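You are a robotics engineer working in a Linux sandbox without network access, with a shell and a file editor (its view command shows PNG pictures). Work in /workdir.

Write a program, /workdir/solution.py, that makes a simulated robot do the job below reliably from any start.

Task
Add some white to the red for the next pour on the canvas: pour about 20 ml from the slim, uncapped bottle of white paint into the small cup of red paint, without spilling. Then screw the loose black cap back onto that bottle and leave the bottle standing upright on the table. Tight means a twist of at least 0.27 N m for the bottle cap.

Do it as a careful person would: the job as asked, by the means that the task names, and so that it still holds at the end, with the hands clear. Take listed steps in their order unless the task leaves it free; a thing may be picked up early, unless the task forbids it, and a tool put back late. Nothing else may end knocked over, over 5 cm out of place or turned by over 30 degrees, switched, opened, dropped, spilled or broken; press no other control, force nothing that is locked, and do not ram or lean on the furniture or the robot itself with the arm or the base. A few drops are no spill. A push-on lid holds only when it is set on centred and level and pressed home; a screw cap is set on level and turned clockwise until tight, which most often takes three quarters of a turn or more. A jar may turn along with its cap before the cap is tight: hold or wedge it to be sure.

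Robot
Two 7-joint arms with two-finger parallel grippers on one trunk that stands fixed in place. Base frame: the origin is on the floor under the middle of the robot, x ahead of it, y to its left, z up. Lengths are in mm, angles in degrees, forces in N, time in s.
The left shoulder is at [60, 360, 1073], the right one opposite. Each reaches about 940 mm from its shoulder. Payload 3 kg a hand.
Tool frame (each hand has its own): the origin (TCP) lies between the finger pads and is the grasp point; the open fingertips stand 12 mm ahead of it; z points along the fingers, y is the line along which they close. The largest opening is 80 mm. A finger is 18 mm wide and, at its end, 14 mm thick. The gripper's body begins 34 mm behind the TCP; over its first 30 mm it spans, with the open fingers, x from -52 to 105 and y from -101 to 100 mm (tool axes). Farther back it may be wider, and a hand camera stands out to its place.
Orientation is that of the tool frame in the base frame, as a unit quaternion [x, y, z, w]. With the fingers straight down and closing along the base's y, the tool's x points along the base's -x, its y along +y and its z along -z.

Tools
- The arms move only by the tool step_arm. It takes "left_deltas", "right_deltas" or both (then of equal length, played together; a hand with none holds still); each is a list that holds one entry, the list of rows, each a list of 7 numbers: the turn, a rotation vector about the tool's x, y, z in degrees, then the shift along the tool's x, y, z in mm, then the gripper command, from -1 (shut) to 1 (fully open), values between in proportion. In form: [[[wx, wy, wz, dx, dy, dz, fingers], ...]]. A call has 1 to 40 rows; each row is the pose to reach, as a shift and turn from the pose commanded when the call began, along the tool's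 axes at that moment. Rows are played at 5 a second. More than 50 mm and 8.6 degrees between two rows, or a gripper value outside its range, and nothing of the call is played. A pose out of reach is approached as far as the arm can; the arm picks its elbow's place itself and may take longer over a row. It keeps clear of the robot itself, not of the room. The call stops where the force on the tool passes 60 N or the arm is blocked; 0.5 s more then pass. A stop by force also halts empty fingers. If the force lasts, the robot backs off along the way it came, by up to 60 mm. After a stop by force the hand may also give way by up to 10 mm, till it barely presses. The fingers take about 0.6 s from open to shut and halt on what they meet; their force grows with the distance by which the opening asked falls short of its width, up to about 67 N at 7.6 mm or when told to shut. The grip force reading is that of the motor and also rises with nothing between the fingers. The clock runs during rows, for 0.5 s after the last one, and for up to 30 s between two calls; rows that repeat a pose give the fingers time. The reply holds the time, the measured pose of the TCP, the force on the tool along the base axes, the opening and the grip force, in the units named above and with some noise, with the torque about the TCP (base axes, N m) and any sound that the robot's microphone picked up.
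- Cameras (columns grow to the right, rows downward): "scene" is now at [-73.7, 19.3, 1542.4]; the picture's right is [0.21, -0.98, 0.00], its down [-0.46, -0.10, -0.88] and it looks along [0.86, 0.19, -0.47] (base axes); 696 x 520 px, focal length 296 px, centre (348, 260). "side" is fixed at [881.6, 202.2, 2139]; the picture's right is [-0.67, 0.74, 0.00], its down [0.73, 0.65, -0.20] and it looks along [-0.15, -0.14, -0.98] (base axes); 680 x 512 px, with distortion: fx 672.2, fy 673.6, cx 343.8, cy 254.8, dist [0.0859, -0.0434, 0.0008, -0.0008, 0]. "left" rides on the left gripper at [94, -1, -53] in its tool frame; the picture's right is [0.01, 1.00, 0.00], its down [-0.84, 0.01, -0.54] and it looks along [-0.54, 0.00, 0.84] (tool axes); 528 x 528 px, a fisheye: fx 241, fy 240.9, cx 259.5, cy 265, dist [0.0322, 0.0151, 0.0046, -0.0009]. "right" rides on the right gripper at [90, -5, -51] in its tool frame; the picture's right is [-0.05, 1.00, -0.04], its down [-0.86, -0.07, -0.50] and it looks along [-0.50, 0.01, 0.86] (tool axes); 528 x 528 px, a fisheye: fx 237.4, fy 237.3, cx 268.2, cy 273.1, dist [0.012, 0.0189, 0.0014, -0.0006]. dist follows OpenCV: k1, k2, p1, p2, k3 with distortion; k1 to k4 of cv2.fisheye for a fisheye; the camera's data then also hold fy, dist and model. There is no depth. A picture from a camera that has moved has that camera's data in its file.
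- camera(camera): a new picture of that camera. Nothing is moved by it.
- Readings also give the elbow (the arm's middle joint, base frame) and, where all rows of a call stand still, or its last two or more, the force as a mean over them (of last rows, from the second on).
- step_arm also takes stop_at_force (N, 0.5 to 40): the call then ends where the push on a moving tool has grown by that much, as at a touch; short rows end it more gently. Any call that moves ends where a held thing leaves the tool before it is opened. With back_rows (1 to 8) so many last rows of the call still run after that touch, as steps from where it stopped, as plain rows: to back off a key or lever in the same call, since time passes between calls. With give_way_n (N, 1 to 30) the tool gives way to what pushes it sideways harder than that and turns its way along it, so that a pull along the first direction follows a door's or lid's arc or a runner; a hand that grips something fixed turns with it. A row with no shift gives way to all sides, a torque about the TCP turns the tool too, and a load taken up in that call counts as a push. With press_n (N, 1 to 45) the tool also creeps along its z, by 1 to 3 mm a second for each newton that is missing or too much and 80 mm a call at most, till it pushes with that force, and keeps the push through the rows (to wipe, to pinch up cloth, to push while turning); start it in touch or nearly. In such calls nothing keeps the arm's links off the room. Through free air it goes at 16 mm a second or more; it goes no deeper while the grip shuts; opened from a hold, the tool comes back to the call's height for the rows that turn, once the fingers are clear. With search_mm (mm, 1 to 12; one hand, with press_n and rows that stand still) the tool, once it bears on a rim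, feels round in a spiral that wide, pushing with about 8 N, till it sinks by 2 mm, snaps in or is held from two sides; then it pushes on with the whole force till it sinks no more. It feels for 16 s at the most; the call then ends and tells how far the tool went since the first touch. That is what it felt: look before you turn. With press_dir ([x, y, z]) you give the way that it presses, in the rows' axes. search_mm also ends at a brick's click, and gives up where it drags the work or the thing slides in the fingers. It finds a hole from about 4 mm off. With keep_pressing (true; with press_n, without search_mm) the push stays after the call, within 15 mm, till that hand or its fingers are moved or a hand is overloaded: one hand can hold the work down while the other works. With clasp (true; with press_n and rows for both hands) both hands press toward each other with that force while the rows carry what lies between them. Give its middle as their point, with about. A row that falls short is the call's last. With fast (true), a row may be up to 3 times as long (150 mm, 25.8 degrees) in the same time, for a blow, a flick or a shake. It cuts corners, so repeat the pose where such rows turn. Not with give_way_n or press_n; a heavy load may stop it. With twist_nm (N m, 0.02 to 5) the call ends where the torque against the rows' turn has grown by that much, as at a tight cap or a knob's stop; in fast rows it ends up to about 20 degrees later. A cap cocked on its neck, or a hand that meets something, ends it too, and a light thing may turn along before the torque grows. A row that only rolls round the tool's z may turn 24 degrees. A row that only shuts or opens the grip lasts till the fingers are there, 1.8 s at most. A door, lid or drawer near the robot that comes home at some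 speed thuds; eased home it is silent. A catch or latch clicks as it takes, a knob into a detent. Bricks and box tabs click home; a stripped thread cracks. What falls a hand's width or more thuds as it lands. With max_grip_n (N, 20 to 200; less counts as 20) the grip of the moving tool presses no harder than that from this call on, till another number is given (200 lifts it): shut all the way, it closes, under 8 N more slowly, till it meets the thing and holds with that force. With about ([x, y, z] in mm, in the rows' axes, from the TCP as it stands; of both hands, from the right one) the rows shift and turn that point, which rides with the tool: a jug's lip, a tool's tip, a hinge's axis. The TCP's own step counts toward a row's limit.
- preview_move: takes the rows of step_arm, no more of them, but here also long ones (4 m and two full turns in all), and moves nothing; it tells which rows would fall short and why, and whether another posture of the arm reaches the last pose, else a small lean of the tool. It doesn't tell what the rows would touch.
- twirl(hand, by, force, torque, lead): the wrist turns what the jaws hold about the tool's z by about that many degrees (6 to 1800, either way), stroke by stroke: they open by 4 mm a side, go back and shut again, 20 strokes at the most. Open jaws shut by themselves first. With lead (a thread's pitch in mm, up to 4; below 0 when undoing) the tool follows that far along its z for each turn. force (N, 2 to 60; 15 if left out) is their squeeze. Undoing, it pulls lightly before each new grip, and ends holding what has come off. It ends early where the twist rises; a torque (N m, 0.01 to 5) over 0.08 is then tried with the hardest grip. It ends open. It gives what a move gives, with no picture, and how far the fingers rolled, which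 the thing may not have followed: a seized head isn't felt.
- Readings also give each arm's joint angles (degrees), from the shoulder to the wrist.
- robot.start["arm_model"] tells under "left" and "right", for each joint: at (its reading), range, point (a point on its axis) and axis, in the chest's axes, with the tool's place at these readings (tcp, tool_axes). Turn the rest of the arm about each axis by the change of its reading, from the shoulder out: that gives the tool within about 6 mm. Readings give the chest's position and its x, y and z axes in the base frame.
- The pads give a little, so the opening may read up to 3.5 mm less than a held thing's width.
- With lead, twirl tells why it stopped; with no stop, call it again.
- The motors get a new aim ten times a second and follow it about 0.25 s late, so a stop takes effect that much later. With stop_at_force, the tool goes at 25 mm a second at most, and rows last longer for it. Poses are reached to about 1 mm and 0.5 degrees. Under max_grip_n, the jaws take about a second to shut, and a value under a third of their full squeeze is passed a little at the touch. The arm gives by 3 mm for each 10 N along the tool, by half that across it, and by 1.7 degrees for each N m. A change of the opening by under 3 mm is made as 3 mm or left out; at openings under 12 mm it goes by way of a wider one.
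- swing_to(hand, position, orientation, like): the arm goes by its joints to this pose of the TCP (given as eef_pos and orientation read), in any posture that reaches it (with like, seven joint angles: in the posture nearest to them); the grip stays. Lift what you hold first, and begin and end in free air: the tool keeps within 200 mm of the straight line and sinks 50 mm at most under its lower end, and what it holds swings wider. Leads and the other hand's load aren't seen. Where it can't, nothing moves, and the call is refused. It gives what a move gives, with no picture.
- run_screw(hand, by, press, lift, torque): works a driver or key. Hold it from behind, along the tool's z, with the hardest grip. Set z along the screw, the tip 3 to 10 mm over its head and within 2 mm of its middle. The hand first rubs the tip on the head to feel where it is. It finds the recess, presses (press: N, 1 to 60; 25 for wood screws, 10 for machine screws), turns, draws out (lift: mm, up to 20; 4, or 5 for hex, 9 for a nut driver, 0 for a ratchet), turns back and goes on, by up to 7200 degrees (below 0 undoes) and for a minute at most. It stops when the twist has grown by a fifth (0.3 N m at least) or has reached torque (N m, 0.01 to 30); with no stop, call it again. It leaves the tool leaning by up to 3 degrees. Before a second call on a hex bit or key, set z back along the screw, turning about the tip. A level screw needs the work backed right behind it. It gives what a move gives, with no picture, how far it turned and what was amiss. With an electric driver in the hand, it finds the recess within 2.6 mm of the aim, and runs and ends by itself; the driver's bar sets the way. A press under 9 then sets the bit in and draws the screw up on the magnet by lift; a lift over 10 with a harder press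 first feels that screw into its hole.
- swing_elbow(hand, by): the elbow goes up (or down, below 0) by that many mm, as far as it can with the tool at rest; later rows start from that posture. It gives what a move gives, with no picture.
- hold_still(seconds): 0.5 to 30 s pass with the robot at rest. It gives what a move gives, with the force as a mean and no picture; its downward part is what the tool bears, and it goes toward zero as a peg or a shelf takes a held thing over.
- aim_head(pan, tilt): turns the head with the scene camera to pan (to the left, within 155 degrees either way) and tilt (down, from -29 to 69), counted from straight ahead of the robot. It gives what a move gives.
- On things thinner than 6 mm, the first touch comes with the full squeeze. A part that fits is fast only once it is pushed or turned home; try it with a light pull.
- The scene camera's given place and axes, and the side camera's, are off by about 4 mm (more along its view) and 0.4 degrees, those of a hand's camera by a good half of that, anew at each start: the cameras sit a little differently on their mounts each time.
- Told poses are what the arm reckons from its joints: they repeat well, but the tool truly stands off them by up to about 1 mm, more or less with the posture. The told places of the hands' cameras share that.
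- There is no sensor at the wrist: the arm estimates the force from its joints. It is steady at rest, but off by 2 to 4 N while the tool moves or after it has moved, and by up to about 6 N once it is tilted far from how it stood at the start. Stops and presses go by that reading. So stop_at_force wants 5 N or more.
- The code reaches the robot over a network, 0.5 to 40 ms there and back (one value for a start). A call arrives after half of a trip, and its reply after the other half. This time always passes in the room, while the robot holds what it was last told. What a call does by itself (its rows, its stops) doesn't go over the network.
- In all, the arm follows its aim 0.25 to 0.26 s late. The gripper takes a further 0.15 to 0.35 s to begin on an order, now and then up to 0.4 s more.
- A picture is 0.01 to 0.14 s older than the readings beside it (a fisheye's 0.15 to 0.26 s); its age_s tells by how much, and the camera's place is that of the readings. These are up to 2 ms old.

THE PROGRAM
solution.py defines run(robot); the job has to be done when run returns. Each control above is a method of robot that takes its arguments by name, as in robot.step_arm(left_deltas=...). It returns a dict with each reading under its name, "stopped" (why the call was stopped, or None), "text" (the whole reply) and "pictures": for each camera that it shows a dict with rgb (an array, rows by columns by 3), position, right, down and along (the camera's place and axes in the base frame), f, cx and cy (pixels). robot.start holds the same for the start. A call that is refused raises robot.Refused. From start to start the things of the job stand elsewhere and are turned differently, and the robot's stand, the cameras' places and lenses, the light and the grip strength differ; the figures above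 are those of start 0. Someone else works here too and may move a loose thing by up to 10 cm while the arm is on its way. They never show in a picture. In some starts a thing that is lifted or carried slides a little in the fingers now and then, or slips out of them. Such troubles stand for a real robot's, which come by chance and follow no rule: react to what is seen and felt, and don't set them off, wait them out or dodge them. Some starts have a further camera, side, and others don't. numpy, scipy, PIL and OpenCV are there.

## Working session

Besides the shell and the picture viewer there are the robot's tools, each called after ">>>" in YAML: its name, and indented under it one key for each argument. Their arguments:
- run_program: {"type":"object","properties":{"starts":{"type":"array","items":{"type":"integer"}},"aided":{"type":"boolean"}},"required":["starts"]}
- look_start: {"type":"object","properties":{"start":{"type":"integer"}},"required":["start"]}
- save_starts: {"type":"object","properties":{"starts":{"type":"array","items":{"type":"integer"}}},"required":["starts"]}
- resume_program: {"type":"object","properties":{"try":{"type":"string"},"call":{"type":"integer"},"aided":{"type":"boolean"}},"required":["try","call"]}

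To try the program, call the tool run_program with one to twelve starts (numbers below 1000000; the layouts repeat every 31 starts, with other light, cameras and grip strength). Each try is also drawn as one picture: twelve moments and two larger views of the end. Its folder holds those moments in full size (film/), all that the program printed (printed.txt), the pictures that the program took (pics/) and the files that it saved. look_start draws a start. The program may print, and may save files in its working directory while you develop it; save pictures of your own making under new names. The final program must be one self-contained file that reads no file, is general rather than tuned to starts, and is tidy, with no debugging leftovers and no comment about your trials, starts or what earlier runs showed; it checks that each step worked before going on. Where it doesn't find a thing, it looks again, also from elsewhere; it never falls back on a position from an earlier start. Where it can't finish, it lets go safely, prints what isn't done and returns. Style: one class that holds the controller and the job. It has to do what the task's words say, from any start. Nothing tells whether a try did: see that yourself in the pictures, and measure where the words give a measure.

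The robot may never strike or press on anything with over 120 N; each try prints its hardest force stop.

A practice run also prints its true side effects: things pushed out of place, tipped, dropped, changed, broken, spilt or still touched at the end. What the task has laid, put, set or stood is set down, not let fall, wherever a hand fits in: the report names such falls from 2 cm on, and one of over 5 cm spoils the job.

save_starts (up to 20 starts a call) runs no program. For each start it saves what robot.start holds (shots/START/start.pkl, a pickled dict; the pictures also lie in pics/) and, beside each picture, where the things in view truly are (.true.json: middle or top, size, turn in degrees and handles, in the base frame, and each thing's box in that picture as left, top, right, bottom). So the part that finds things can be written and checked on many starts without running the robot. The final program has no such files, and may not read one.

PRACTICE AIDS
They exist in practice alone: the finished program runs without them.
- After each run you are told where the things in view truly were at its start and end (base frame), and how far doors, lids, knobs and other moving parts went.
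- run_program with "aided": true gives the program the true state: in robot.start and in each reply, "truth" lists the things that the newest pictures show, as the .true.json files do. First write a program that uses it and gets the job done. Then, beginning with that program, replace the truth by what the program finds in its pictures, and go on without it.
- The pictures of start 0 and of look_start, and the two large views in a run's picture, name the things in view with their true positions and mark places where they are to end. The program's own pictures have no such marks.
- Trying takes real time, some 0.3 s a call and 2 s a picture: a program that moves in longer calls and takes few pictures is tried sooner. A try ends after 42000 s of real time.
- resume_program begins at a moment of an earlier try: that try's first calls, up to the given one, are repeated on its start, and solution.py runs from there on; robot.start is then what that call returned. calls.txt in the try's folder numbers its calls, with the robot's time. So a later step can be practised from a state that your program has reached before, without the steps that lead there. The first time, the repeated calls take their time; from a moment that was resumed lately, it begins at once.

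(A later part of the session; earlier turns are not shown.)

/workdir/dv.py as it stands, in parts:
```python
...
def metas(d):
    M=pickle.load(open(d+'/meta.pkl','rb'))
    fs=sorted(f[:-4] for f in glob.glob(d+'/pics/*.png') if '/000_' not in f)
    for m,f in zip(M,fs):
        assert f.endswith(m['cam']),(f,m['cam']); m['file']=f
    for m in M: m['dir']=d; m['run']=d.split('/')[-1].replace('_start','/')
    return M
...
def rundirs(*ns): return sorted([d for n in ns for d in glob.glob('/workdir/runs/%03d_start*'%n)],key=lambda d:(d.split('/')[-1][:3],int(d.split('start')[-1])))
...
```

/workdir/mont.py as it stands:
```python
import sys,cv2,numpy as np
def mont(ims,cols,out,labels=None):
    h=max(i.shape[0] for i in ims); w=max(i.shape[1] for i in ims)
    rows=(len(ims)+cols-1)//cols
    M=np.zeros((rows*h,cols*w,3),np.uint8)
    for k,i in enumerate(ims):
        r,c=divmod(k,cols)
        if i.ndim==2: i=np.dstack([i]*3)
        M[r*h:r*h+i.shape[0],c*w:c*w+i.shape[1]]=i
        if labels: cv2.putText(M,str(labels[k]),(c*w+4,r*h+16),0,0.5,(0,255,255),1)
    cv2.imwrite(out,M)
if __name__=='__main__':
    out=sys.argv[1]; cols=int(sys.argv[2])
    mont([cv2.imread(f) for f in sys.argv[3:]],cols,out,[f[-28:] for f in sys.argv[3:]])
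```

```bash
cd /workdir && cat src/o_bottle.py src/p_pour.py src/q_cap.py dev/*.py; cat lg
```

```text
    # ------------------------------------------------------------ handling the bottle

    def hold_bottle(self):
        """Get the bottle into the left hand. One that stands awkwardly for it is moved first."""
        if self.holder:
            return
        plan = self.plan_hold()
        if plan.merit <= 0:
            fetch = max((self.plan_grasp(hand, side) for hand in HANDS for side in (1, -1)),
                        key=lambda fetch: min(fetch.merit, self.plan_stand(fetch.hand, fetch.side).merit))
            self.take_bottle(fetch)
            self.move_bottle()
            self.let_go()
            plan = self.plan_hold()
        self.take_bottle(plan)

    def take_bottle(self, plan):
        if plan.merit < -3:
            raise RuntimeError("no hand can get at the bottle and on to the cup")
        hand, ahead = plan.hand, heading(plan.yaw)
        self.wrist_side, self.grip_yaw = plan.side, plan.yaw
        self.swing(hand, self.bottle + (GRIP_HEIGHT + OVERHEAD) * UP - STAND_OFF * ahead, level_tool(plan.yaw),
                   plan.posture)
        self.shift(hand, (130 - OVERHEAD) * UP)
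        seen_twice = any(apart(place, self.bottle) < 15 for place in self.doubted)
        for least, back in ((0 if seen_twice else 0.35, STAND_OFF), (0.3, 55), (0.2, 0)):
            self.sight_bottle(hand, least)
            self.move(hand, self.bottle + GRIP_HEIGHT * UP - back * ahead, step=20)
        self.grip_bottle(hand)

    def grip_bottle(self, hand):
        """Centre the open hand on the standing bottle and close it."""
        self.mouth, self.lean = USUAL_MOUTH, 0.0
        seen = self.see_mouth(hand, (10, 6, 8))
        if seen is None:
            raise RuntimeError("the bottle isn't between the fingers")
        place, frame = self.hand_frame(hand)
        self.settle(hand, place + frame @ np.clip(seen[0] - USUAL_MOUTH, [-12, -8, -3], 12), level_tool(self.grip_yaw))
        self.fingers(hand, GRIP_OPENING)
        self.holder = hand
        self.check_grip()
        place, frame = self.hand_frame(hand)
        self.bottle = self.on_table(place + frame @ self.mouth)

    def check_grip(self, view=None):
        """Follow the bottle's place in the fingers. With a view given, only a clear slide is taken up."""
        if self.gap(self.holder) < GRIP_OPENING + 4:
            raise RuntimeError("the bottle isn't in the fingers")
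        seen = self.see_mouth(self.holder, (8, 0.7, 8) if view else (14, 0.7, 35), view)
        if seen and (view is None or np.linalg.norm(seen[0] - self.mouth) > 3):
            self.mouth, self.lean = seen
        if np.linalg.norm(self.mouth - USUAL_MOUTH) > 14 or not (seen or view):
            raise RuntimeError("the bottle has slid in the fingers")

    def lift_bottle(self):
        if not self.lifted:
            self.lifted = True
            self.shift(self.holder, CARRY_HEIGHT * UP, step=10)
        self.check_grip()

    def stand_bottle(self, spot, yaw, margin):
        """Carry the bottle to a spot and feel for the table there, from margin above it on."""
        hand, place = self.holder, spot + BOTTLE_HEIGHT * UP - turn(UP, yaw) @ self.mouth
        self.move(hand, place + CARRY_HEIGHT * UP, level_tool(yaw), step=30)
        self.move(hand, place + margin * UP, step=20)
        for _ in range(2):
            touched = self.touch_down(hand, self.aim[hand][0][2] - place[2] + 8)
            if touched and self.pose(hand)[0][2] - place[2] < margin - 14:
                self.bottle, self.grip_yaw, self.lifted = spot, yaw, False
                return
        self.move(hand, place + CARRY_HEIGHT * UP, step=20)
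        raise RuntimeError("the bottle didn't come down on the table")

    def move_bottle(self):
        """Stand the bottle where it can be capped, and keep hold of it there."""
        plan = self.plan_stand(self.holder, self.wrist_side)
        self.lift_bottle()
        self.stand_bottle(plan.spot, plan.yaw, 22)
        self.check_grip()
        if np.linalg.norm(self.mouth - USUAL_MOUTH) > 4 or abs(self.lean) > 2.5:
            hand = self.release_bottle()
            self.move(hand, self.bottle + GRIP_HEIGHT * UP, step=10)
            self.grip_bottle(hand)

    def release_bottle(self):
        """Open the hand round the standing bottle; a bottle that clings to a pad is gripped and let go anew."""
        hand = self.holder
        for _ in range(4):
            self.release(hand)
            seen = self.see_mouth(hand, (6, 12, 5))
            if seen is None or abs(seen[0][1]) < 4.5:
                break
            self.fingers(hand, GRIP_OPENING)
        self.fingers(hand, 80)
        self.holder, self.lifted, self.mouth, self.lean = None, False, USUAL_MOUTH, 0.0
        return hand

    def back_off(self, hand):
        place, frame = self.hand_frame(hand)
        self.shift(hand, -np.clip(STAND_OFF - (self.bottle - place) @ frame[:, 0], 0, STAND_OFF) * frame[:, 0], step=15)

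    def let_go(self):
        """Set down what the hands hold, open them and take them out of the way."""
        if self.pose("right")[1][2, 2] < -0.7:
            if self.holds_cap() and not self.cap_on:
                self.rise("right", OVERHEAD)
                self.put_cap_down(self.cap, self.plan_cap_grasp(self.cap))
            self.clear_right_hand()
        if self.holder:
            if self.lifted and self.gap(self.holder) > GRIP_OPENING + 4:
                self.rise(self.holder, GRIP_HEIGHT + CARRY_HEIGHT)
                self.stand_bottle(self.bottle, self.grip_yaw, 70)
            self.release_bottle()
        for hand in HANDS:
            if self.pose(hand)[1][2, 2] > -0.7:
                self.back_off(hand)
                self.rise(hand, GRIP_HEIGHT + OVERHEAD)
                self.park(hand)

    # ------------------------------------------------------------ pouring

    def pour(self):
        """Pour till the paint in the cup has risen by the dose."""
        if self.poured > DOSE - 2.5:
            return
        self.hold_bottle()
        self.lift_bottle()
        plan = self.go_to_cup()
        for _ in range(4):
            self.measure_paint()
            if self.poured > DOSE - 2.5:
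                break
            try:
                self.let_flow(plan, DOSE - self.poured)
            finally:
                self.tip(plan, LOOK_TILT, 8)
                self.call("hold_still", seconds=1.5)
        else:
            raise RuntimeError("too little paint comes out of the bottle")
        self.tip(plan, 0, 6)

    def tip(self, plan, tilt, pace, lift=0.0):
        tilts = np.linspace(plan.tilt, tilt, int(abs(tilt - plan.tilt) / pace) + 2)[1:]
        poses = [self.pour_pose(plan, angle, lift * angle / LOOK_TILT) for angle in tilts]
        plan.tilt = tilt
        self.follow("left", self.line("left", *poses[0], 45, 8.3) + poses[1:])

    def go_to_cup(self):
        """Bring the half-tipped bottle over the cup; it stays high till the cup is seen in its place."""
        steps = np.arange(-130, 131, 5)
        for _ in range(3):
            plan = self.plan_pour(self.wrist_side)
            if plan.merit < -3:
                break
            self.move("left", *self.pour_pose(plan, 0), step=30)
            self.tip(plan, LOOK_TILT, 6, lift=55)
            view = self.look("left")
            self.check_grip(view)
            foot, score = find_standing([(view, view.red)], 15, cup_outline, self.cup + grid(steps, steps, [0]))
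            moved = score < 0.3 or apart(foot, self.cup) > 15
            if moved:
                self.tip(plan, 0, 6, lift=55)
            if score < 0.3:
                break
            self.cup = self.on_table(foot)
            if not moved:
                self.move("left", *self.pour_pose(plan, LOOK_TILT), step=20)
                return plan
        raise RuntimeError("the cup isn't where the bottle can be tipped over it")

    def see_paint(self):
        """The paint's depth under the rim of the cup, which has to stand under the bottle's lip."""
        view = self.look("left")
        rim, share = fit_rim(view, self.cup + CUP_HEIGHT * UP, (14, 5, 2))
        if share < 0.25 or apart(rim, self.cup) > 9:
            raise RuntimeError("the cup isn't under the bottle")
        self.check_grip(view)
        depth = paint_depth(view, rim)
        if depth is None:
            raise RuntimeError("the paint's level isn't to be seen")
        return depth, rim

    def measure_paint(self):
        depth, rim = self.see_paint()
        self.cup = self.on_table(rim)
        if self.first_depth is None:
            self.first_depth = depth
        self.poured = volume_between(self.first_depth, depth)

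    def let_flow(self, plan, wanted):
        """Tip the bottle bit by bit, till what has run out and what is still on its way make up the amount."""
        self.tip(plan, FIRST_TILT, 4)
        start = self.see_paint()[0]
        self.tip(plan, max(self.flow_tilt - 1, FIRST_TILT + 3), 3)
        times, amounts = [self.state["time_s"]], [0.0]
        tipped = times[0]
        while plan.tilt < LAST_TILT:
            amounts.append(max(volume_between(start, self.see_paint()[0]), 0))
            times.append(self.state["time_s"])
            rate = max(amounts[-1] - np.interp(times[-1] - 2.5, times, amounts), 0) / 2.5
            if amounts[-1] + 1.2 * rate > wanted - 1:
                break
            if times[-1] - tipped > (1 if amounts[-1] < 2 and plan.tilt < 90 else 2) and amounts[-1] + 4 * rate < wanted:
                self.tip(plan, plan.tilt + 1, 2)
                tipped, self.flow_tilt = self.state["time_s"], plan.tilt

    # ------------------------------------------------------------ capping

    def close_bottle(self):
        """Screw the cap onto the bottle, which the left hand holds standing on the table."""
        self.hold_bottle()
        if not self.cap_on:
            self.move_bottle()
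        for _ in range(8):
            if not self.cap_on and self.take_cap():
                self.seat_cap()
            if self.cap_on and self.tighten_cap():
                return
        raise RuntimeError("the cap didn't go on")

    def holds_cap(self):
        return self.opening["right"] == 0 and abs(self.gap("right") - 2 * CAP_RADIUS) < 4

    def carry_cap(self, place, tool=None, step=30.0):
        """Move the right hand. Returns whether the cap is still in it."""
        self.play("right", self.line("right", place, tool, step, 6))
        if self.holds_cap() and self.off_aim("right", (place, self.aim["right"][1]))[0] > 8:
            raise RuntimeError("the right hand didn't get where it was sent with the cap")
        return self.holds_cap()

    def clear_right_hand(self):
        if self.opening["right"] < 46:
            self.fingers("right", 46)
        if self.table is not None:
            self.rise("right", OVERHEAD + 15)
        self.opening["right"] = 80.0
        self.park("right")

    def feel_table(self, place, tool):
        """Lower the right hand till it, or the cap in it, meets the table. Returns whether it did."""
        self.settle("right", place + (FINGER_AHEAD + CAP_HEIGHT + 8) * UP, tool)
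        return self.touch_down("right", CAP_HEIGHT + 16) and self.pose("right")[0][2] < self.table + FINGER_AHEAD + 10

    def take_cap(self):
        """Pick up the cap. Returns whether the right hand holds it, fingers straight down."""
        self.rise("right", OVERHEAD)
        self.opening["right"] = 80.0
        self.find_cap()
        if self.cap is None:
            raise RuntimeError("the cap isn't to be seen")
        plan = self.plan_cap_grasp(self.cap)
        if plan.merit < -3:
            self.park("right")
            self.move_bottle()
            return False
        tool = down_tool(plan.yaw, plan.lean)
        self.move("right", self.over_cap(self.cap), tool)
        self.move("right", self.cap + 120 * UP)
        top, score = find_disc(self.look("right"), self.cap + CAP_HEIGHT * UP, 15)
        if score < 0.3:
            return False
        self.cap, self.opening["right"] = self.on_table(top), 56.0
        if not self.feel_table(self.cap, tool):
            return False
        self.settle("right", np.array([*self.cap[:2], self.pose("right")[0][2] + 4]), tool)
        self.fingers("right", 0)
        if not (self.holds_cap() and self.carry_cap(self.cap + 120 * UP, step=15)
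                and self.carry_cap(self.over_cap(self.cap))):
            self.fingers("right", 56)
            return False
        if plan.lean:
            self.bring_cap_nearer(plan)
        return not plan.lean

    def bring_cap_nearer(self, plan):
        """Put the cap, which the leaning hand holds, where that hand can come straight down on it."""
        spots = self.free_spots[(apart(self.free_spots, self.bottle) > 110) & (apart(self.free_spots, self.cup) > 90)]
        for spot in spots[np.argsort(apart(spots, self.arms["right"].points[0]))[:60:3]]:
            upright = self.plan_cap_grasp(spot)
            if not upright.lean and min(upright.merit, self.plan_cap_grasp(spot, [(plan.yaw, plan.lean)]).merit) > 0:
                self.put_cap_down(spot, plan)
                return
        raise RuntimeError("there is no room to take the cap from above")

    def put_cap_down(self, spot, plan):
        tool = down_tool(plan.yaw, plan.lean)
        if all(self.carry_cap(stop, tool) for stop in (self.over_cap(spot), spot + 120 * UP, spot + 40 * UP)):
            self.feel_table(spot, tool)
            self.release("right")
            self.fingers("right", 56)
            self.cap = spot

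    def seat_cap(self):
        """Centre the held cap over the neck by the left hand's camera, and feel it down onto it."""
        self.check_grip()
        place, frame = self.hand_frame("left")
        mouth, tool = place + frame @ self.mouth, down_tool(self.grip_yaw + STROKE / 2)
        aim = mouth + (CAP_HEIGHT + 7) * UP
        if not (self.carry_cap(mouth + (OVERHEAD - BOTTLE_HEIGHT) * UP, tool) and self.carry_cap(aim, step=12)):
            return
        for _ in range(2):
            rim = self.see_cap(seen_from(self.look("left"), *self.hand_frame("left")), self.mouth + 6 * UP, 3.3, 6)
            if rim is not None:
                aim = self.pose("right")[0] + frame @ (self.mouth + 4 * UP - rim)
                self.settle("right", aim, tool)
        self.touch_down("right", CAP_SEATED + 12)
        if aim[2] - self.pose("right")[0][2] < CAP_SEATED:
            self.play("right", [self.aim["right"]] * 5, press_n=8, search_mm=5)
            self.aim["right"] = self.pose("right")
        self.cap_on = aim[2] - self.pose("right")[0][2] > CAP_SEATED
        if self.holds_cap() and not self.cap_on:
            raise RuntimeError("the cap doesn't sink onto the neck")

    def tighten_cap(self):
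        """Turn the cap stroke by stroke. Returns whether it is both tight and all the way down."""
        place = self.pose("right")[0]
        if self.opening["right"] > 0:
            origin, frame = self.hand_frame("left")
< truncated lines 320-347 >
... the step repeated."""
        steps = [("pouring the white paint", self.pour), ("screwing the cap on", self.close_bottle),
                 ("leaving the bottle standing", self.leave_bottle)]
        for attempt in range(7):
            try:
                if attempt:
                    self.let_go()
                self.survey()
                while steps:
                    steps[0][1]()
                    steps.pop(0)
                print(f"Done: about {self.poured:.0f} ml poured, the cap is tight and the bottle stands.")
                return
            except (RuntimeError, self.robot.Refused) as setback:
                print(f"Setback in {steps[0][0]}: {setback}")
        try:
            self.let_go()
        except (RuntimeError, self.robot.Refused) as setback:
            print(f"The hands couldn't be cleared: {setback}")
        print("Not done: " + ", ".join(name for name, _ in steps) + f" (about {self.poured:.0f} ml poured).")


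def run(robot):
    PaintJob(robot).do()


import pickle, traceback
class Collect(PaintJob):
    def __init__(s, robot):
        s.T = {}; s.ncall = 0; s.meta = []; s.logf = open('log.txt', 'w'); s.tag = ''
        super().__init__(robot)
        s.upd(robot.start)
    def upd(s, r):
        seen = []
        for t in r.get('truth', []) or []:
            s.T[t['name']] = t; seen.append(t['name'])
        return seen
    def log(s, *a):
        with np.printoptions(precision=1, suppress=True, linewidth=200):
            print(s.ncall, s.state['time_s'], *a, file=s.logf, flush=True)
    def call(s, control, **kw):
        r = super().call(control, **kw); s.ncall += 1
        ex = [l for l in r['text'].split('\n') if l and not l.startswith(('left', 'right', 'chest', 'head', 'time'))]
        if ex and control != 'camera': s.log(control, ex)
        return r
    def pic(s, cam, tag):
        r = s.call('camera', camera=cam); seen = s.upd(r)
        s.meta.append(dict(n=s.ncall, cam=cam, tag=tag, truth=dict(s.T), seen=seen,
                           st={k: v for k, v in s.state.items() if k not in ('pictures', 'truth', 'text', 'arm_model')}))
        pickle.dump(s.meta, open('meta.pkl', 'wb'))
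        ft = lambda t: np.array([*t['centre'][:2], s.table], float)
        names = dict(bottle='white paint bottle', cup='red paint cup', cap='bottle cap')
        if s.table is None and names['cup'] in s.T: s.table = float(s.T[names['cup']]['foot_top_z'][0])
        for k, n in names.items():
            if n in s.T and s.table is not None: setattr(s, k, ft(s.T[n]))
        s.log(cam, tag, s.pose(cam)[0] if cam in HANDS else '', s.gap(cam) if cam in HANDS else '',
              [(k, s.T[n]['centre'], s.T[n]['tilt']) for k, n in names.items() if n in seen])
    def go(s):
        s.call('aim_head', pan=4, tilt=40)
        s.hover('left', (600, 290, 1100)); s.hover('right', (600, -230, 1080))
        for c in ('scene', 'left', 'right'): s.pic(c, 'survey')
        s.hover('right', (720, -200, 1050)); s.pic('right', 'survey2')
        s.hover('left', (700, 160, 1070)); s.pic('left', 'survey2')
        s.park('left'); s.hover('right', (660, -40, 1080)); s.pic('right', 'survey3')
        s.park('right'); s.pic('scene', 'survey3')
        s.clutter = [(*t['centre'][:2], s.table + 95, 45) for n, t in s.T.items() if n in ('green paint cup', 'blue paint cup')]
        s.log(list(s.T), s.clutter)
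        s.free_spots = grid(np.arange(735, 830, 15), np.arange(-200, 200, 15), [s.table]).reshape(-1, 3)
        h = 'left'
        for attempt in range(3):
            plans = {side: s.plan_grasp(h, side, GRIP_HEIGHT) for side in (1, -1)}
            side = 1 if plans[1].merit > 3 or plans[1].merit > plans[-1].merit else -1
            p = plans[side]; s.log('grasp', side, p)
            R = level_tool(p.yaw); b0 = s.bottle
            pre = lambda back: s.bottle + GRIP_HEIGHT * UP - back * R[:, 2]
            s.swing(h, pre(STAND_OFF) + 150 * UP, R, p.posture); s.pic(h, 'up')
            if apart(b0, s.bottle) > 15: continue
            s.move(h, pre(STAND_OFF), R); s.pic(h, 'pre')
            if apart(b0, s.bottle) > 15: s.shift(h, 150 * UP); continue
            s.move(h, pre(45), R, step=20); s.pic(h, 'pre2')
            if apart(b0, s.bottle) > 15: s.shift(h, 150 * UP); continue
            s.move(h, pre(0), R, step=15); s.pic(h, 'at')
            if apart(b0, s.bottle) > 15: s.shift(h, -STAND_OFF * R[:, 2]); s.shift(h, 150 * UP); continue
            break
        s.fingers(h, 0); s.pic(h, 'held'); s.holder = h
        s.shift(h, 15 * UP, step=8); s.pic(h, 'lift15')
        s.shift(h, 100 * UP, step=20); s.pic(h, 'lifted')
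        if s.gap(h) < 30: raise RuntimeError('lost')
        pp = s.plan_pour(h, side); s.log('pour', pp); mouth = np.array([BOTTLE_HEIGHT - GRIP_HEIGHT, 0, 0])
        s.move(h, *s.pour_pose(pp, 0, mouth, 0), step=30); s.pic(h, 'tilt0'); s.pic('scene', 'tilt0')
        pp = s.plan_pour(h, side); s.move(h, *s.pour_pose(pp, 0, mouth, 0), step=30)
        s.follow(h, [s.pour_pose(pp, t, mouth, 0) for t in range(6, 61, 6)]); s.pic(h, 'tilt60')
        s.follow(h, [s.pour_pose(pp, t, mouth, 0) for t in range(54, -1, -6)]); s.pic(h, 'tilt0b')
        sp = s.plan_stand(h, side); s.log('stand', sp); R = level_tool(sp.yaw)
        s.move(h, sp.spot + (GRIP_HEIGHT + 90) * UP, R, step=30); s.pic(h, 'overspot')
        s.move(h, sp.spot + (GRIP_HEIGHT + 14) * UP, R, step=25); s.pic(h, 'nearspot')
        s.log(s.touch_down(h, 20)); s.pic(h, 'set')
        r = 'right'
        s.hover(r, (min(s.cap[0] - 50, 740), s.cap[1] - 50, s.table + 250)); s.pic(r, 'far')
        for attempt in range(5):
            cp = s.plan_cap_grasp(); s.log('cap', cp); Rr = down_tool(cp.yaw, cp.lean); k0 = s.cap
            s.opening[r] = 80
            s.move(r, s.cap + 120 * UP, Rr); s.pic(r, 'mid')
            if apart(k0, s.cap) > 15: continue
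            s.opening[r] = 56; s.move(r, s.cap + 45 * UP, Rr); s.pic(r, 'near')
            if apart(k0, s.cap) > 15: s.shift(r, 75 * UP); continue
            s.settle(r, s.cap + 16 * UP, Rr); s.pic(r, 'at')
            if apart(k0, s.cap) > 15: s.shift(r, 105 * UP); continue
            s.fingers(r, 0, max_grip_n=30); s.pic(r, 'held')
            st = s.play(r, s.line(r, s.aim[r][0] + 100 * UP, None, 15, 6)); s.pic(r, 'lifted')
            if not st: break
        s.move(r, s.bottle + unit(s.cap - s.bottle) * 110 + 205 * UP, down_tool(cp.yaw))
        Rr = down_tool(45); s.move(r, s.bottle + 200 * UP, Rr); s.pic(r, 'above')
        if s.gap(r) < 15: raise RuntimeError('lost cap')
        off = s.pose(r)[0] - s.cap; off[2] = 0
        s.settle(r, s.bottle + off + 170 * UP, Rr); s.pic(r, 'over'); s.pic(h, 'over')
        s.log(s.touch_down(r, 22)); s.pic(h, 'touch'); s.pic(r, 'touch')
        s.call('twirl', hand=r, by=720, force=20, torque=TIGHT, lead=3); s.aim[r] = s.pose(r); s.pic(h, 'tw'); s.pic(r, 'tw')
        s.fingers(r, 56); s.shift(r, 70 * UP); s.pic(h, 'capped'); s.park(r)
        w = s.gap(h)
        for g in (w + 4, w + 7.5, w + 11, w + 16, 80):
            s.fingers(h, g); s.pic(h, 'open')
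        s.shift(h, -STAND_OFF * R[:, 2], step=20); s.pic(h, 'end')

def run(robot):
    j = Collect(robot)
    try: j.go()
    except Exception: traceback.print_exc(limit=-3); j.log(traceback.format_exc())

def _no_flow(s, plan, wanted): s.first_depth += 7.4
Dev.let_flow = _no_flow


import pickle, traceback, time, functools
_J = []
def _short(x):
    if isinstance(x, SimpleNamespace): return '<view>' if hasattr(x, 'rgb') else '{' + ' '.join(f'{k}={_short(v)}' for k, v in vars(x).items() if k != 'posture') + '}'
    if isinstance(x, np.ndarray): return '[' + ' '.join('%.1f' % v for v in x) + ']' if x.ndim == 1 and x.size < 8 else ('%.2f' % x if x.ndim == 0 else '<a>')
    if isinstance(x, (float, np.floating)): return '%.2f' % x
    if isinstance(x, (tuple, list)): return '(' + ' '.join(map(_short, x)) + ')' if len(x) < 5 else '<l>'
    return '<f>' if callable(x) else str(x)
def _log(*a):
    s = _J[0]; print(s.ncall, s.state['time_s'], *[_short(x) for x in a], file=s.logf, flush=True)
def _traced(f, enter, args=True):
    @functools.wraps(f)
    def g(*a, **k):
        s = _J[0]; b = [x for x in a if x is not s] if args else []
        if enter: _log('>', f.__name__, *b)
        s.stack.append(f.__name__)
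        try: r = f(*a, **k)
        except Exception as e:
            if enter: _log('!', f.__name__, repr(e)[:200])
            raise
        finally: s.stack.pop()
        if r is not None or not enter: _log('  =', f.__name__, r)
        return r
    return g
for _n in 'find_standing find_disc match_wires fit_rim paint_depth volume_between front_edge camera_offset'.split():
    globals()[_n] = _traced(globals()[_n], False)
for _n in 'plan_grasp plan_pour plan_stand plan_cap_grasp see_cap see_paint sight_bottle check_grip'.split():
    setattr(PaintJob, _n, _traced(getattr(PaintJob, _n), False))
for _n in ('survey find_cap take_bottle grip_bottle stand_bottle move_bottle release_bottle let_go pour go_to_cup let_flow tip close_bottle take_cap '
           'feel_table touch_down bring_cap_nearer put_cap_down seat_cap tighten_cap leave_bottle measure_paint').split():
    setattr(PaintJob, _n, _traced(getattr(PaintJob, _n), True))
NAMES = dict(bottle='white paint bottle', cup='red paint cup', cap='bottle cap')
class Dev(PaintJob):
    def __init__(s, robot):
        s.T = {}; s.ncall = 0; s.meta = []; s.logf = open('log.txt', 'w'); s.stack = []; _J[:] = [s]
        super().__init__(robot)
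    def call(s, control, **kw):
        r = super().call(control, **kw); s.ncall += 1
        ex = [l[:130] for l in r['text'].split('\n') if l and (not l.startswith(('left', 'right', 'chest', 'head', 'time')) or 'hand' in l)]
        if ex and control != 'camera':
            h = kw.get('hand') or ('left' if 'left_deltas' in kw else 'right'); _log('    ', control, str(ex), s.pose(h)[0], np.array(s.state[h + '_force']), s.gap(h))
        if control == 'camera':
            seen = [t['name'] for t in r.get('truth') or []]; s.T.update({t['name']: t for t in r.get('truth') or []}); cam = kw['camera']
            s.meta.append(dict(n=s.ncall, cam=cam, tag=s.stack[-1] if s.stack else '', stack=list(s.stack), truth=dict(s.T), seen=seen,
                               job={k: v for k, v in vars(s).items() if k in ('table', 'bottle', 'cup', 'cap', 'mouth', 'lean', 'flow_tilt', 'grip_yaw', 'cap_on', 'holder', 'wrist_side', 'lifted', 'first_depth', 'poured')},
                               st={k: v for k, v in s.state.items() if k not in ('pictures', 'truth', 'text', 'arm_model')}))
            pickle.dump(s.meta, open('meta.pkl', 'wb'))
            _log('pic', len(s.meta), cam, *([s.pose(cam)[0], s.gap(cam)] if cam in HANDS else []),
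                 *['%s%s t%s' % (k, s.T[n]['centre'], s.T[n]['tilt']) for k, n in NAMES.items() if n in seen])
        return r
    def map_table(s, views):
        super().map_table(views); _log('map', s.table, len(s.clutter), len(s.covered_spots), len(s.free_spots))
        pickle.dump((s.table, s.clutter, s.covered_spots, s.free_spots, s.bottle, s.cup, s.camera_offsets, s.colour_casts), open('map.pkl', 'wb'))
def run(robot):
    j = Dev(robot)
    try: j.do()
    except Exception: traceback.print_exc(limit=-3); _log(traceback.format_exc())

def run(robot):
    s = Collect(robot); h, r = 'left', 'right'
    s.opening[h] = 0
    s.fingers(r, 0, max_grip_n=25); s.pic(h, 'both')
    w = s.gap(h)
    for g in (w + 4, w + 8, 80):
        s.fingers(h, g); s.pic(h, 'open'); s.log(s.state['left_force'], s.state['right_force'], s.T['white paint bottle']['yaw'])
    s.shift(h, -45 * s.aim[h][1][:, 2], step=10); s.pic(h, 'back')
    s.release(r, 56); s.pic(h, 'ropen')
    s.shift(r, 50 * UP, step=10); s.pic(h, 'end')
    print(open('log.txt').read())

def run(robot):
    s = Collect(robot); h = 'left'; res = []
    s.call('aim_head', pan=4, tilt=40); s.park('right'); s.park('left'); s.pic('scene', 's')
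    p = s.plan_grasp(h, 1, GRIP_HEIGHT); R = level_tool(p.yaw)
    pre = lambda back: s.bottle + GRIP_HEIGHT * UP - back * R[:, 2]
    s.swing(h, pre(STAND_OFF) + 150 * UP, R, p.posture); s.move(h, pre(STAND_OFF), R); s.pic(h, 'pre'); s.move(h, pre(0), R, step=20)
    s.fingers(h, 0); s.shift(h, 80 * UP); R = level_tool(10)
    spot = np.array([760, 0, s.table])
    s.move(h, spot + (GRIP_HEIGHT + 80) * UP, R); s.move(h, spot + (GRIP_HEIGHT + 8) * UP, R); s.touch_down(h, 12); s.release(h, 80); s.pic(h, 'o')
    rng = np.random.default_rng(int(s.cup[0]))
    opts = OPTS
    for k in range(N):
        pitch, dz, force = opts[k % len(opts)]
        yaw = 10 + rng.uniform(-15, 15); R = level_tool(yaw) @ turn([0, 1, 0], -pitch); b0 = s.bottle; y0 = s.T['white paint bottle']['yaw']
        s.move(h, s.bottle + (GRIP_HEIGHT + 3) * UP + dz * heading(yaw), R)
        s.fingers(h, 0, max_grip_n=force); g = s.gap(h); f = s.state['left_finger_force']
        s.fingers(h, 72); s.pic(h, 'o'); d = R.T @ (s.bottle - b0)
        res.append((pitch, dz, force, f, g, (y0 - yaw) % 360, d[1], d[2], s.T['white paint bottle']['yaw'] - y0, s.T['white paint bottle']['tilt'], s.ncall))
        pickle.dump(res, open('res.pkl', 'wb'))
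        if s.T['white paint bottle']['tilt'] > 20: break
        if abs(d[1]) > 7:
            # try to get it loose by closing and opening again
            for j in range(3):
                s.fingers(h, 0, max_grip_n=20); s.fingers(h, 72); s.pic(h, 'o'); e = R.T @ (s.bottle - s.pose(h)[0])
                s.log('CURE', j, e)
                if abs(e[1]) < 7: break
            else:
                print('stuck at', s.ncall); return
OPTS = [(3, 0, 200), (6, 0, 200), (0, 5, 200), (0, -5, 200)]; N = 48

def run(robot):
    s = Collect(robot); h = 'left'; s.opening[h] = 0
    print(s.gap(h), s.state['left_finger_force'])
    for k in range(9):
        s.play(h, [(s.aim[h][0] + 10 * UP, s.aim[h][1])]); s.pic(h, 'l'); s.log(s.state['left_finger_force'])
    print(open('log.txt').read().replace("('cup', [818.0, 386.0, 818.0], 0), ('cap', [769.0, -160.0, 800.0], 0)",''))

def run(robot):
    s = Collect(robot); h, r = 'left', 'right'; s.opening[h] = 0; s.opening[r] = 46
    s.move(r, s.aim[r][0], down_tool(55), swing=20)
    s.fingers(r, 0, max_grip_n=200); p = s.aim[r][0]
    for a in [20, 35, 45] + list(range(49, 100, 3)):
        s.play(r, [(p, down_tool(55 - a))] * 3); s.pic(h, 't')
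        print(a, 'yaw %.1f' % azimuth(-s.pose(r)[1][:, 0]), s.state['right_torque'][2], s.state['left_torque'][2], s.state['right_finger_force'], s.T['bottle cap']['yaw'], s.T['white paint bottle']['yaw'])
    print([l for l in open('log.txt') if 'heard' in l or 'stopped' in l])
#!/bin/bash
# lg run start [grep pattern]
cat /workdir/runs/$(printf %03d $1)_start$2/log.txt | grep -v "check_grip None\|sight_bottle None" | sed "s/the force on the tool changed by as much as was asked; the commanded pose[^]]*\]/FORCE/; s/\.00\?\b//g" | grep -E "${3:-.}" | cut -c1-${W:-160}
```

```bash
cd /workdir && sed -n 105,140p src/q_cap.py; cat dv.py
```

```text
        self.cap_on = aim[2] - self.pose("right")[0][2] > CAP_SEATED
        if self.holds_cap() and not self.cap_on:
            raise RuntimeError("the cap doesn't sink onto the neck")

    def tighten_cap(self):
        """Turn the cap stroke by stroke. Returns whether it is both tight and all the way down."""
        place = self.pose("right")[0]
        if self.opening["right"] > 0:
            origin, frame = self.hand_frame("left")
            place, self.opening["right"] = origin + frame @ self.mouth + 6 * UP, 46.0
            self.move("right", place + (OVERHEAD - BOTTLE_HEIGHT) * UP, down_tool(self.grip_yaw + STROKE / 2))
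        tight = False
        for stroke in range(11):
            self.move("right", place, down_tool(self.grip_yaw + STROKE / 2), step=15, swing=8)
            reply = self.call("twirl", hand="right", by=STROKE, force=20, lead=3, torque=TIGHT if stroke < 9 else 0.3)
            self.aim["right"], self.opening["right"] = self.pose("right"), 46.0
            tight = "torque asked for" in (reply["stopped"] or "")
            if tight:
                break
            place = place - min(0.5, max(0, 3 - 0.5 * stroke)) * UP
        self.clear_right_hand()
        rim = self.see_cap(seen_from(self.look("left"), *self.hand_frame("left")), self.mouth - CAP_SEATED * UP, 13, 5)
        self.cap_on = rim is not None
        return tight and self.cap_on and self.mouth[2] - rim[2] > CAP_HOME - 1.5

    # ------------------------------------------------------------ the whole

    def leave_bottle(self):
        """Let go of the bottle and see that it stays standing."""
        if self.holder:
            hand = self.release_bottle()
            self.back_off(hand)
            self.sight_bottle(hand, 0.3)
        self.let_go()

    def do(self):
import pickle,glob,os,json
exec(compile(''.join(open(f).read() for f in sorted(glob.glob('/workdir/src/*.py'))),'/workdir/solution.py','exec'))
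from mont import mont
np.set_printoptions(precision=2,suppress=True,linewidth=200)
def in_tool(v,st,h):
    R=Rotation.from_quat(st[h+'_orientation']).as_matrix(); t=np.array(st[h+'_eef_pos'])
    w=SimpleNamespace(**vars(v)); w.place=R.T@(v.place-t); w.axes=v.axes@R; return w
def crop(v,P,half,size=360,pts=(),gamma=1):
    u=project(v,np.array(P,float)); k=size/(2*half)
    M=np.array([[k,0,size/2-k*u[0]],[0,k,size/2-k*u[1]]])
    im=cv2.warpAffine(np.clip(v.rgb[:,:,::-1],0,255).astype(np.uint8),M,(size,size),flags=cv2.INTER_CUBIC)
    if gamma!=1: im=(255*(im/255.)**gamma).astype(np.uint8)
    for i,Q in enumerate(pts):
        for q in project(v,Q).reshape(-1,2):
            q=(q-u)*k+size/2
            if 0<=q[0]<size-1 and 0<=q[1]<size-1: im[int(round(q[1])),int(round(q[0]))]=[(0,255,0),(255,255,0),(0,255,255),(255,0,255)][i%4]
    return im
def layouts():
    L={}
    for i in sorted(int(d) for d in os.listdir('shots')):
        T=L.setdefault(i%31,{})
        for f in glob.glob(f'shots/{i}/pics/*.true.json'):
            for t in json.load(open(f))['things']: T.setdefault(t['name'],t)
    return L
def foot(t): return np.array([*t['centre'][:2],t['foot_top_z'][0]+0.0])
NAMES=dict(bottle='white paint bottle',cup='red paint cup',cap='bottle cap')
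def metas(d):
    M=pickle.load(open(d+'/meta.pkl','rb'))
    fs=sorted(f[:-4] for f in glob.glob(d+'/pics/*.png') if '/000_' not in f)
    for m,f in zip(M,fs):
        assert f.endswith(m['cam']),(f,m['cam']); m['file']=f
    for m in M: m['dir']=d; m['run']=d.split('/')[-1].replace('_start','/')
    return M
def picture(m):
    b=m['file']; p=json.load(open(b+'.json')); p['rgb']=cv2.imread(b+'.png')[:,:,::-1]; return p
def tpose(m,h): return np.array(m['st'][h+'_eef_pos']),Rotation.from_quat(m['st'][h+'_orientation']).as_matrix()
def rundirs(*ns): return sorted([d for n in ns for d in glob.glob('/workdir/runs/%03d_start*'%n)],key=lambda d:(d.split('/')[-1][:3],int(d.split('start')[-1])))
_off={}
def offsets(M):
    d=M[0]['dir']
    if d not in _off:
        o={}
        for h in HANDS:
            for m in M:
                if m['cam']==h and m['st'][h+'_finger_gap']>79:
                    r=camera_offset(in_tool(make_view(picture(m)),m['st'],h),m['st'][h+'_finger_gap'])
                    if r is not None: o[h]=r; break
        _off[d]=o
    return _off[d]
def view_of(M,m):
    v=make_view(picture(m))
    c=m['cam']
    if c in HANDS:
        v.place=v.place+tpose(m,c)[1]@offsets(M)[c]; v.valid=clear_sight(in_tool(v,m['st'],c),m['st'][c+'_finger_gap'])
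    if (m['dir'],c) not in _cast:
        first=[x for x in M if x['cam']==c][0]
        if first is m: _cast[m['dir'],c]=colour_cast(v)
        else: view_of(M,first)
    add_planes(v,_cast[m['dir'],c])
    return v
_cast={}
def get(M,cam,tag,k=0):
    r=[m for m in M if m['cam']==cam and m['tag']==tag]
    return r[k] if r else None
def true(m,k): return foot(m['truth'][NAMES[k]])
def topview(v,z,xs=np.arange(1100,540,-2.),ys=np.arange(560,-420,-2.)):
    px=project(v,grid(xs,ys,[z])[:,:,0]).astype(np.float32)
    return cv2.remap(np.clip(v.rgb[:,:,::-1],0,255).astype(np.uint8),px[...,0],px[...,1],cv2.INTER_LINEAR)
```

```bash
cd /workdir && W=170 ./lg 19 3 | head -120
```

```text
0 0 > survey
3 2.6 pic 1 left [599.5 290.4 1099.8] 79.90 bottle[762, -169, 870] t0 cup[869, -4, 820] t0
3 2.6   = camera_offset [0.2 1.1 1.8]
7 8.4 pic 2 right [660.7 -39.7 1080.3] 79.90 bottle[762, -169, 870] t0 cup[869, -4, 820] t0 cap[788, -240, 801] t0
7 8.4   = camera_offset [0.9 0.7 -2.7]
10 11.6 pic 3 right [600 -230 1079.9] 79.90 bottle[762, -169, 870] t0 cup[869, -4, 820] t0 cap[788, -240, 801] t0
14 15.9 pic 4 scene bottle[762, -169, 870] t0 cup[869, -4, 820] t0
14 15.9   = find_standing ([869.4 -4.7 793.8] 0.67)
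14 15.9   = find_standing ([764.5 -170.6 792.4] 0.78)
14 15.9   = front_edge ([686 50 758.1] [1 -0.1 0])
14 15.9 map 793.08 11 3622 238
14 15.9 > find_cap
17 23.5 pic 5 right [711.2 -201.8 1043.6] 79.90 bottle[762, -169, 870] t0 cup[869, -4, 820] t0 cap[788, -240, 801] t0
17 23.5   = find_disc ([789 -239 808.5] 0.57)
18 27 > pour
18 27   = plan_grasp {merit=25 hand=left side=1 yaw=-2.98}
18 27   = plan_grasp {merit=25 hand=left side=-1 yaw=-62.98}
18 27   = plan_pour {yaw=8.75 way=-53.25 tilt=0 lift=0 cost=5.05 merit=25}
18 27   = plan_stand {spot=[740 -15 793.1] merit=25 bend=38 yaw=9.13}
18 27 > take_bottle {merit=25 hand=left side=1 yaw=-2.98}
22 33.2 pic 6 left [674.7 -166.2 982.3] 79.90 bottle[762, -169, 870] t0 cup[869, -4, 820] t0 cap[788, -240, 801] t0
22 33.2   = find_standing ([762.9 -169.1 793.1] 0.85)
25 36.7 pic 7 left [672.3 -164.2 852.2] 79.90 bottle[762, -169, 870] t0 cup[869, -4, 820] t0 cap[788, -240, 801] t0
25 36.7   = find_standing ([763.6 -168.8 793.1] 0.67)
28 38.9 pic 8 left [707.7 -165.9 852] 79.90 bottle[762, -169, 870] t0 cup[869, -4, 820] t0 cap[788, -240, 801] t0
28 38.9   = find_standing ([763.8 -169.3 793.1] 0.75)
29 40.5 > grip_bottle left
31 41.5 pic 9 left [762.9 -169.1 852.9] 79.90 bottle[762, -169, 870] t0 cup[869, -4, 820] t0 cap[788, -240, 801] t0
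31 41.5   = match_wires ([-0.2 0.2 92.3 -0.5] 0.72)
36 45.6 pic 10 left [762.3 -168.8 852.4] 50.80 bottle[762, -169, 870] t0 cup[869, -4, 820] t0 cap[788, -240, 801] t0
36 45.6   = match_wires ([0.5 0 92.5 0] 0.67)
39 49.5 pic 11 left [762.9 -168.4 932.1] 50.80 bottle[763, -169, 950] t0 cup[869, -4, 820] t0 cap[788, -240, 801] t0
39 49.5   = match_wires ([0.5 -0.5 92.8 0] 0.68)
39 49.5 > go_to_cup
39 49.5   = plan_pour {yaw=8.75 way=-53.25 tilt=0 lift=0 cost=5.05 merit=25}
40 52.6 > tip {yaw=8.75 way=-53.25 tilt=0 lift=0 cost=5.05 merit=25} 60 6
43 56.6 pic 12 left [812.6 69.3 943] 50.50 bottle[822, 58, 952] t60 cup[869, -4, 820] t0 cap[788, -240, 801] t0
43 56.6   = match_wires ([1.5 0 92.2 0] 0.64)
43 56.6   = find_standing ([867.4 25.2 793.1] 0.35)
43 56.6 > tip {yaw=8.75 way=-53.25 tilt=60 lift=0 cost=5.05 merit=25} 0 6
44 59.5   = plan_pour {yaw=5.48 way=-50.52 tilt=0 lift=0 cost=2.90 merit=25}
45 60.4 > tip {yaw=5.48 way=-50.52 tilt=0 lift=0 cost=2.90 merit=25} 60 6
48 64.1 pic 13 left [808 96.8 942.2] 50.50 bottle[818, 86, 951] t60 cup[869, -4, 820] t0 cap[788, -240, 801] t0
48 64.1   = match_wires ([1.2 0.2 92.2 0.5] 0.60)
48 64.1   = find_standing ([868.2 -2.8 793.1] 0.39)
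48 64.1 > tip {yaw=5.48 way=-50.52 tilt=60 lift=0 cost=2.90 merit=25} 0 6
49 67   = plan_pour {yaw=8.82 way=-53.18 tilt=0 lift=0 cost=5.05 merit=25}
50 67.9 > tip {yaw=8.82 way=-53.18 tilt=0 lift=0 cost=5.05 merit=25} 60 6
53 71.6 pic 14 left [811.9 71.6 942.3] 50.50 bottle[821, 60, 951] t60 cup[869, -4, 820] t0 cap[788, -240, 801] t0
53 71.6   = match_wires ([0.8 0.2 92.8 0.5] 0.62)
53 71.6   = find_standing ([868.3 23.3 793.1] 0.48)
53 71.6 > tip {yaw=8.82 way=-53.18 tilt=60 lift=0 cost=5.05 merit=25} 0 6
54 74.5 ! go_to_cup RuntimeError("the cup isn't where the bottle can be tipped over it")
54 74.5 ! pour RuntimeError("the cup isn't where the bottle can be tipped over it")
54 74.5 > let_go
55 75.3 > stand_bottle [762.8 -168.8 793.1] -2.98 70
57 78.7 > touch_down left 78
58 87.2      step_arm ["stopped in row 40 (left hand): FORCE [761.9 -168.7 852.5] [-2.2 1.7 -0.9] 50.50
58 87.2   = touch_down True
58 87.2 > release_bottle
64 93 pic 15 left [761.5 -167.9 852.6] 66.70 bottle[761, -168, 870] t0 cup[869, -4, 820] t0 cap[788, -240, 801] t0
64 93   = match_wires ([-0.5 0.2 92.5 -0.5] 0.69)
65 95   = release_bottle left
68 102.8 > survey
71 105.6 pic 16 left [599.2 289.7 1099.5] 79.50 bottle[761, -168, 870] t0 cup[869, -4, 820] t0
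75 111.5 pic 17 right [659.8 -38.9 1079.6] 79.90 bottle[761, -168, 870] t0 cup[869, -4, 820] t0 cap[788, -240, 801] t0
78 114.5 pic 18 right [600.5 -229.5 1079.6] 79.90 bottle[761, -168, 870] t0 cup[869, -4, 820] t0 cap[788, -240, 801] t0
82 118.6 pic 19 scene bottle[761, -168, 870] t0 cup[869, -4, 820] t0
82 118.6   = find_standing ([869.1 -4.4 794] 0.68)
82 118.6   = find_standing ([762.7 -169.1 793.3] 0.82)
82 118.6   = front_edge ([686 50 758.1] [1 -0.1 0])
82 118.6 map 793.08 11 3645 238
82 118.6 > find_cap
85 124.2 pic 20 right [721.3 -249.7 1042.7] 79.90 bottle[761, -168, 870] t0 cup[869, -4, 820] t0 cap[788, -240, 801] t0
85 124.2   = find_disc ([788 -240 808.5] 0.61)
86 126.8 > pour
86 126.8   = plan_grasp {merit=25 hand=left side=1 yaw=-2.97}
86 126.8   = plan_grasp {merit=25 hand=left side=-1 yaw=-62.97}
86 126.8   = plan_pour {yaw=8.76 way=-53.24 tilt=0 lift=0 cost=5.05 merit=25}
86 126.8   = plan_stand {spot=[740 -15 793.1] merit=25 bend=38 yaw=9.13}
86 126.8 > take_bottle {merit=25 hand=left side=1 yaw=-2.97}
90 134.7 pic 21 left [673.5 -164.2 982] 79.50 bottle[761, -168, 870] t0 cup[869, -4, 820] t0 cap[788, -240, 801] t0
90 134.7   = find_standing ([761.5 -167.7 793.1] 0.85)
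93 138.1 pic 22 left [672.4 -163 851.4] 79.50 bottle[761, -168, 870] t0 cup[869, -4, 820] t0 cap[788, -240, 801] t0
93 138.1   = find_standing ([761.8 -171.5 793.1] 0.14)
93 138.1 ! take_bottle RuntimeError("the bottle doesn't stand where it was seen")
93 138.1 ! pour RuntimeError("the bottle doesn't stand where it was seen")
93 138.1 > let_go
97 145.6 > survey
100 148.5 pic 23 left [599.8 289.6 1099.7] 79.50 bottle[761, -168, 870] t0 cup[869, -4, 820] t0
104 154.2 pic 24 right [659.7 -39.9 1080.1] 79.90 bottle[761, -168, 870] t0 cup[869, -4, 820] t0 cap[788, -240, 801] t0
107 157.3 pic 25 right [600 -230 1080.2] 79.90 bottle[761, -168, 870] t0 cup[869, -4, 820] t0 cap[788, -240, 801] t0
111 162.1 pic 26 scene bottle[761, -168, 870] t0 cup[869, -4, 820] t0
111 162.1   = find_standing ([869.4 -4.4 793.8] 0.67)
111 162.1   = find_standing ([763.1 -169.3 793] 0.82)
111 162.1   = front_edge ([686 50 758.1] [1 -0.1 0])
111 162.1 map 793.08 8 3625 240
111 162.1 > find_cap
114 167.7 pic 27 right [721.1 -250.9 1042.9] 79.90 bottle[761, -168, 870] t0 cup[869, -4, 820] t0 cap[788, -240, 801] t0
114 167.7   = find_disc ([789 -240 808.5] 0.57)
115 170.9 > pour
115 170.9   = plan_grasp {merit=25 hand=left side=1 yaw=-2.97}
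115 170.9   = plan_grasp {merit=25 hand=left side=-1 yaw=-62.97}
115 170.9   = plan_pour {yaw=8.76 way=-53.24 tilt=0 lift=0 cost=5.05 merit=25}
115 170.9   = plan_stand {spot=[740 -15 793.1] merit=25 bend=38 yaw=9.13}
115 170.9 > take_bottle {merit=25 hand=left side=1 yaw=-2.97}
119 177.3 pic 28 left [673.4 -164.8 982.7] 79.50 bottle[761, -168, 870] t0 cup[869, -4, 820] t0 cap[788, -240, 801] t0
119 177.3   = find_standing ([761.5 -168 793.1] 0.88)
122 180.7 pic 29 left [672.8 -163.4 852.3] 79.50 bottle[761, -168, 870] t0 cup[869, -4, 820] t0 cap[788, -240, 801] t0
122 180.7   = find_standing ([762.3 -168 793.1] 0.67)
125 182.9 pic 30 left [708.1 -165.1 852.1] 79.50 bottle[761, -168, 870] t0 cup[869, -4, 820] t0 cap[788, -240, 801] t0
125 182.9   = find_standing ([763.3 -172.5 793.1] 0.32)
126 184.5 > grip_bottle left
128 185.6 pic 31 left [762.9 -167.9 852.4] 79.50 bottle[761, -168, 870] t0 cup[869, -4, 820] t0 cap[788, -240, 801] t0
128 185.6   = match_wires ([-1.8 0.2 92.5 -1] 0.69)
132 188.9 pic 32 left [762.5 -167.6 852.3] 50.50 bottle[761, -168, 870] t0 cup[869, -4, 820] t0 cap[788, -240, 801] t0
132 188.9   = match_wires ([-0.8 0.2 92.8 0] 0.66)
135 192.9 pic 33 left [761.4 -167.8 932.2] 50.50 bottle[760, -168, 950] t0 cup[869, -4, 820] t0 cap[788, -240, 801] t0
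135 192.9   = match_wires ([0.2 0.1 92.1 0.5] 0.69)
135 192.9 > go_to_cup
```

```bash
cd /workdir && cat mont.py; cat > t1.py <<'E'
from dv import *
M=metas(rundirs(19)[2]); print(M[0]['dir'])
ims=[]
for k in (12,13,22,30):
    m=M[k-1]; ims.append(cv2.imread(m['file']+'.png'))
cv2.imwrite('v/a1.png',np.vstack([np.hstack(ims[:2]),np.hstack(ims[2:])]))
E
python t1.py
```

```text
import sys,cv2,numpy as np
def mont(ims,cols,out,labels=None):
    h=max(i.shape[0] for i in ims); w=max(i.shape[1] for i in ims)
    rows=(len(ims)+cols-1)//cols
    M=np.zeros((rows*h,cols*w,3),np.uint8)
    for k,i in enumerate(ims):
        r,c=divmod(k,cols)
        if i.ndim==2: i=np.dstack([i]*3)
        M[r*h:r*h+i.shape[0],c*w:c*w+i.shape[1]]=i
        if labels: cv2.putText(M,str(labels[k]),(c*w+4,r*h+16),0,0.5,(0,255,255),1)
    cv2.imwrite(out,M)
if __name__=='__main__':
    out=sys.argv[1]; cols=int(sys.argv[2])
    mont([cv2.imread(f) for f in sys.argv[3:]],cols,out,[f[-28:] for f in sys.argv[3:]])
/workdir/runs/019_start3
```

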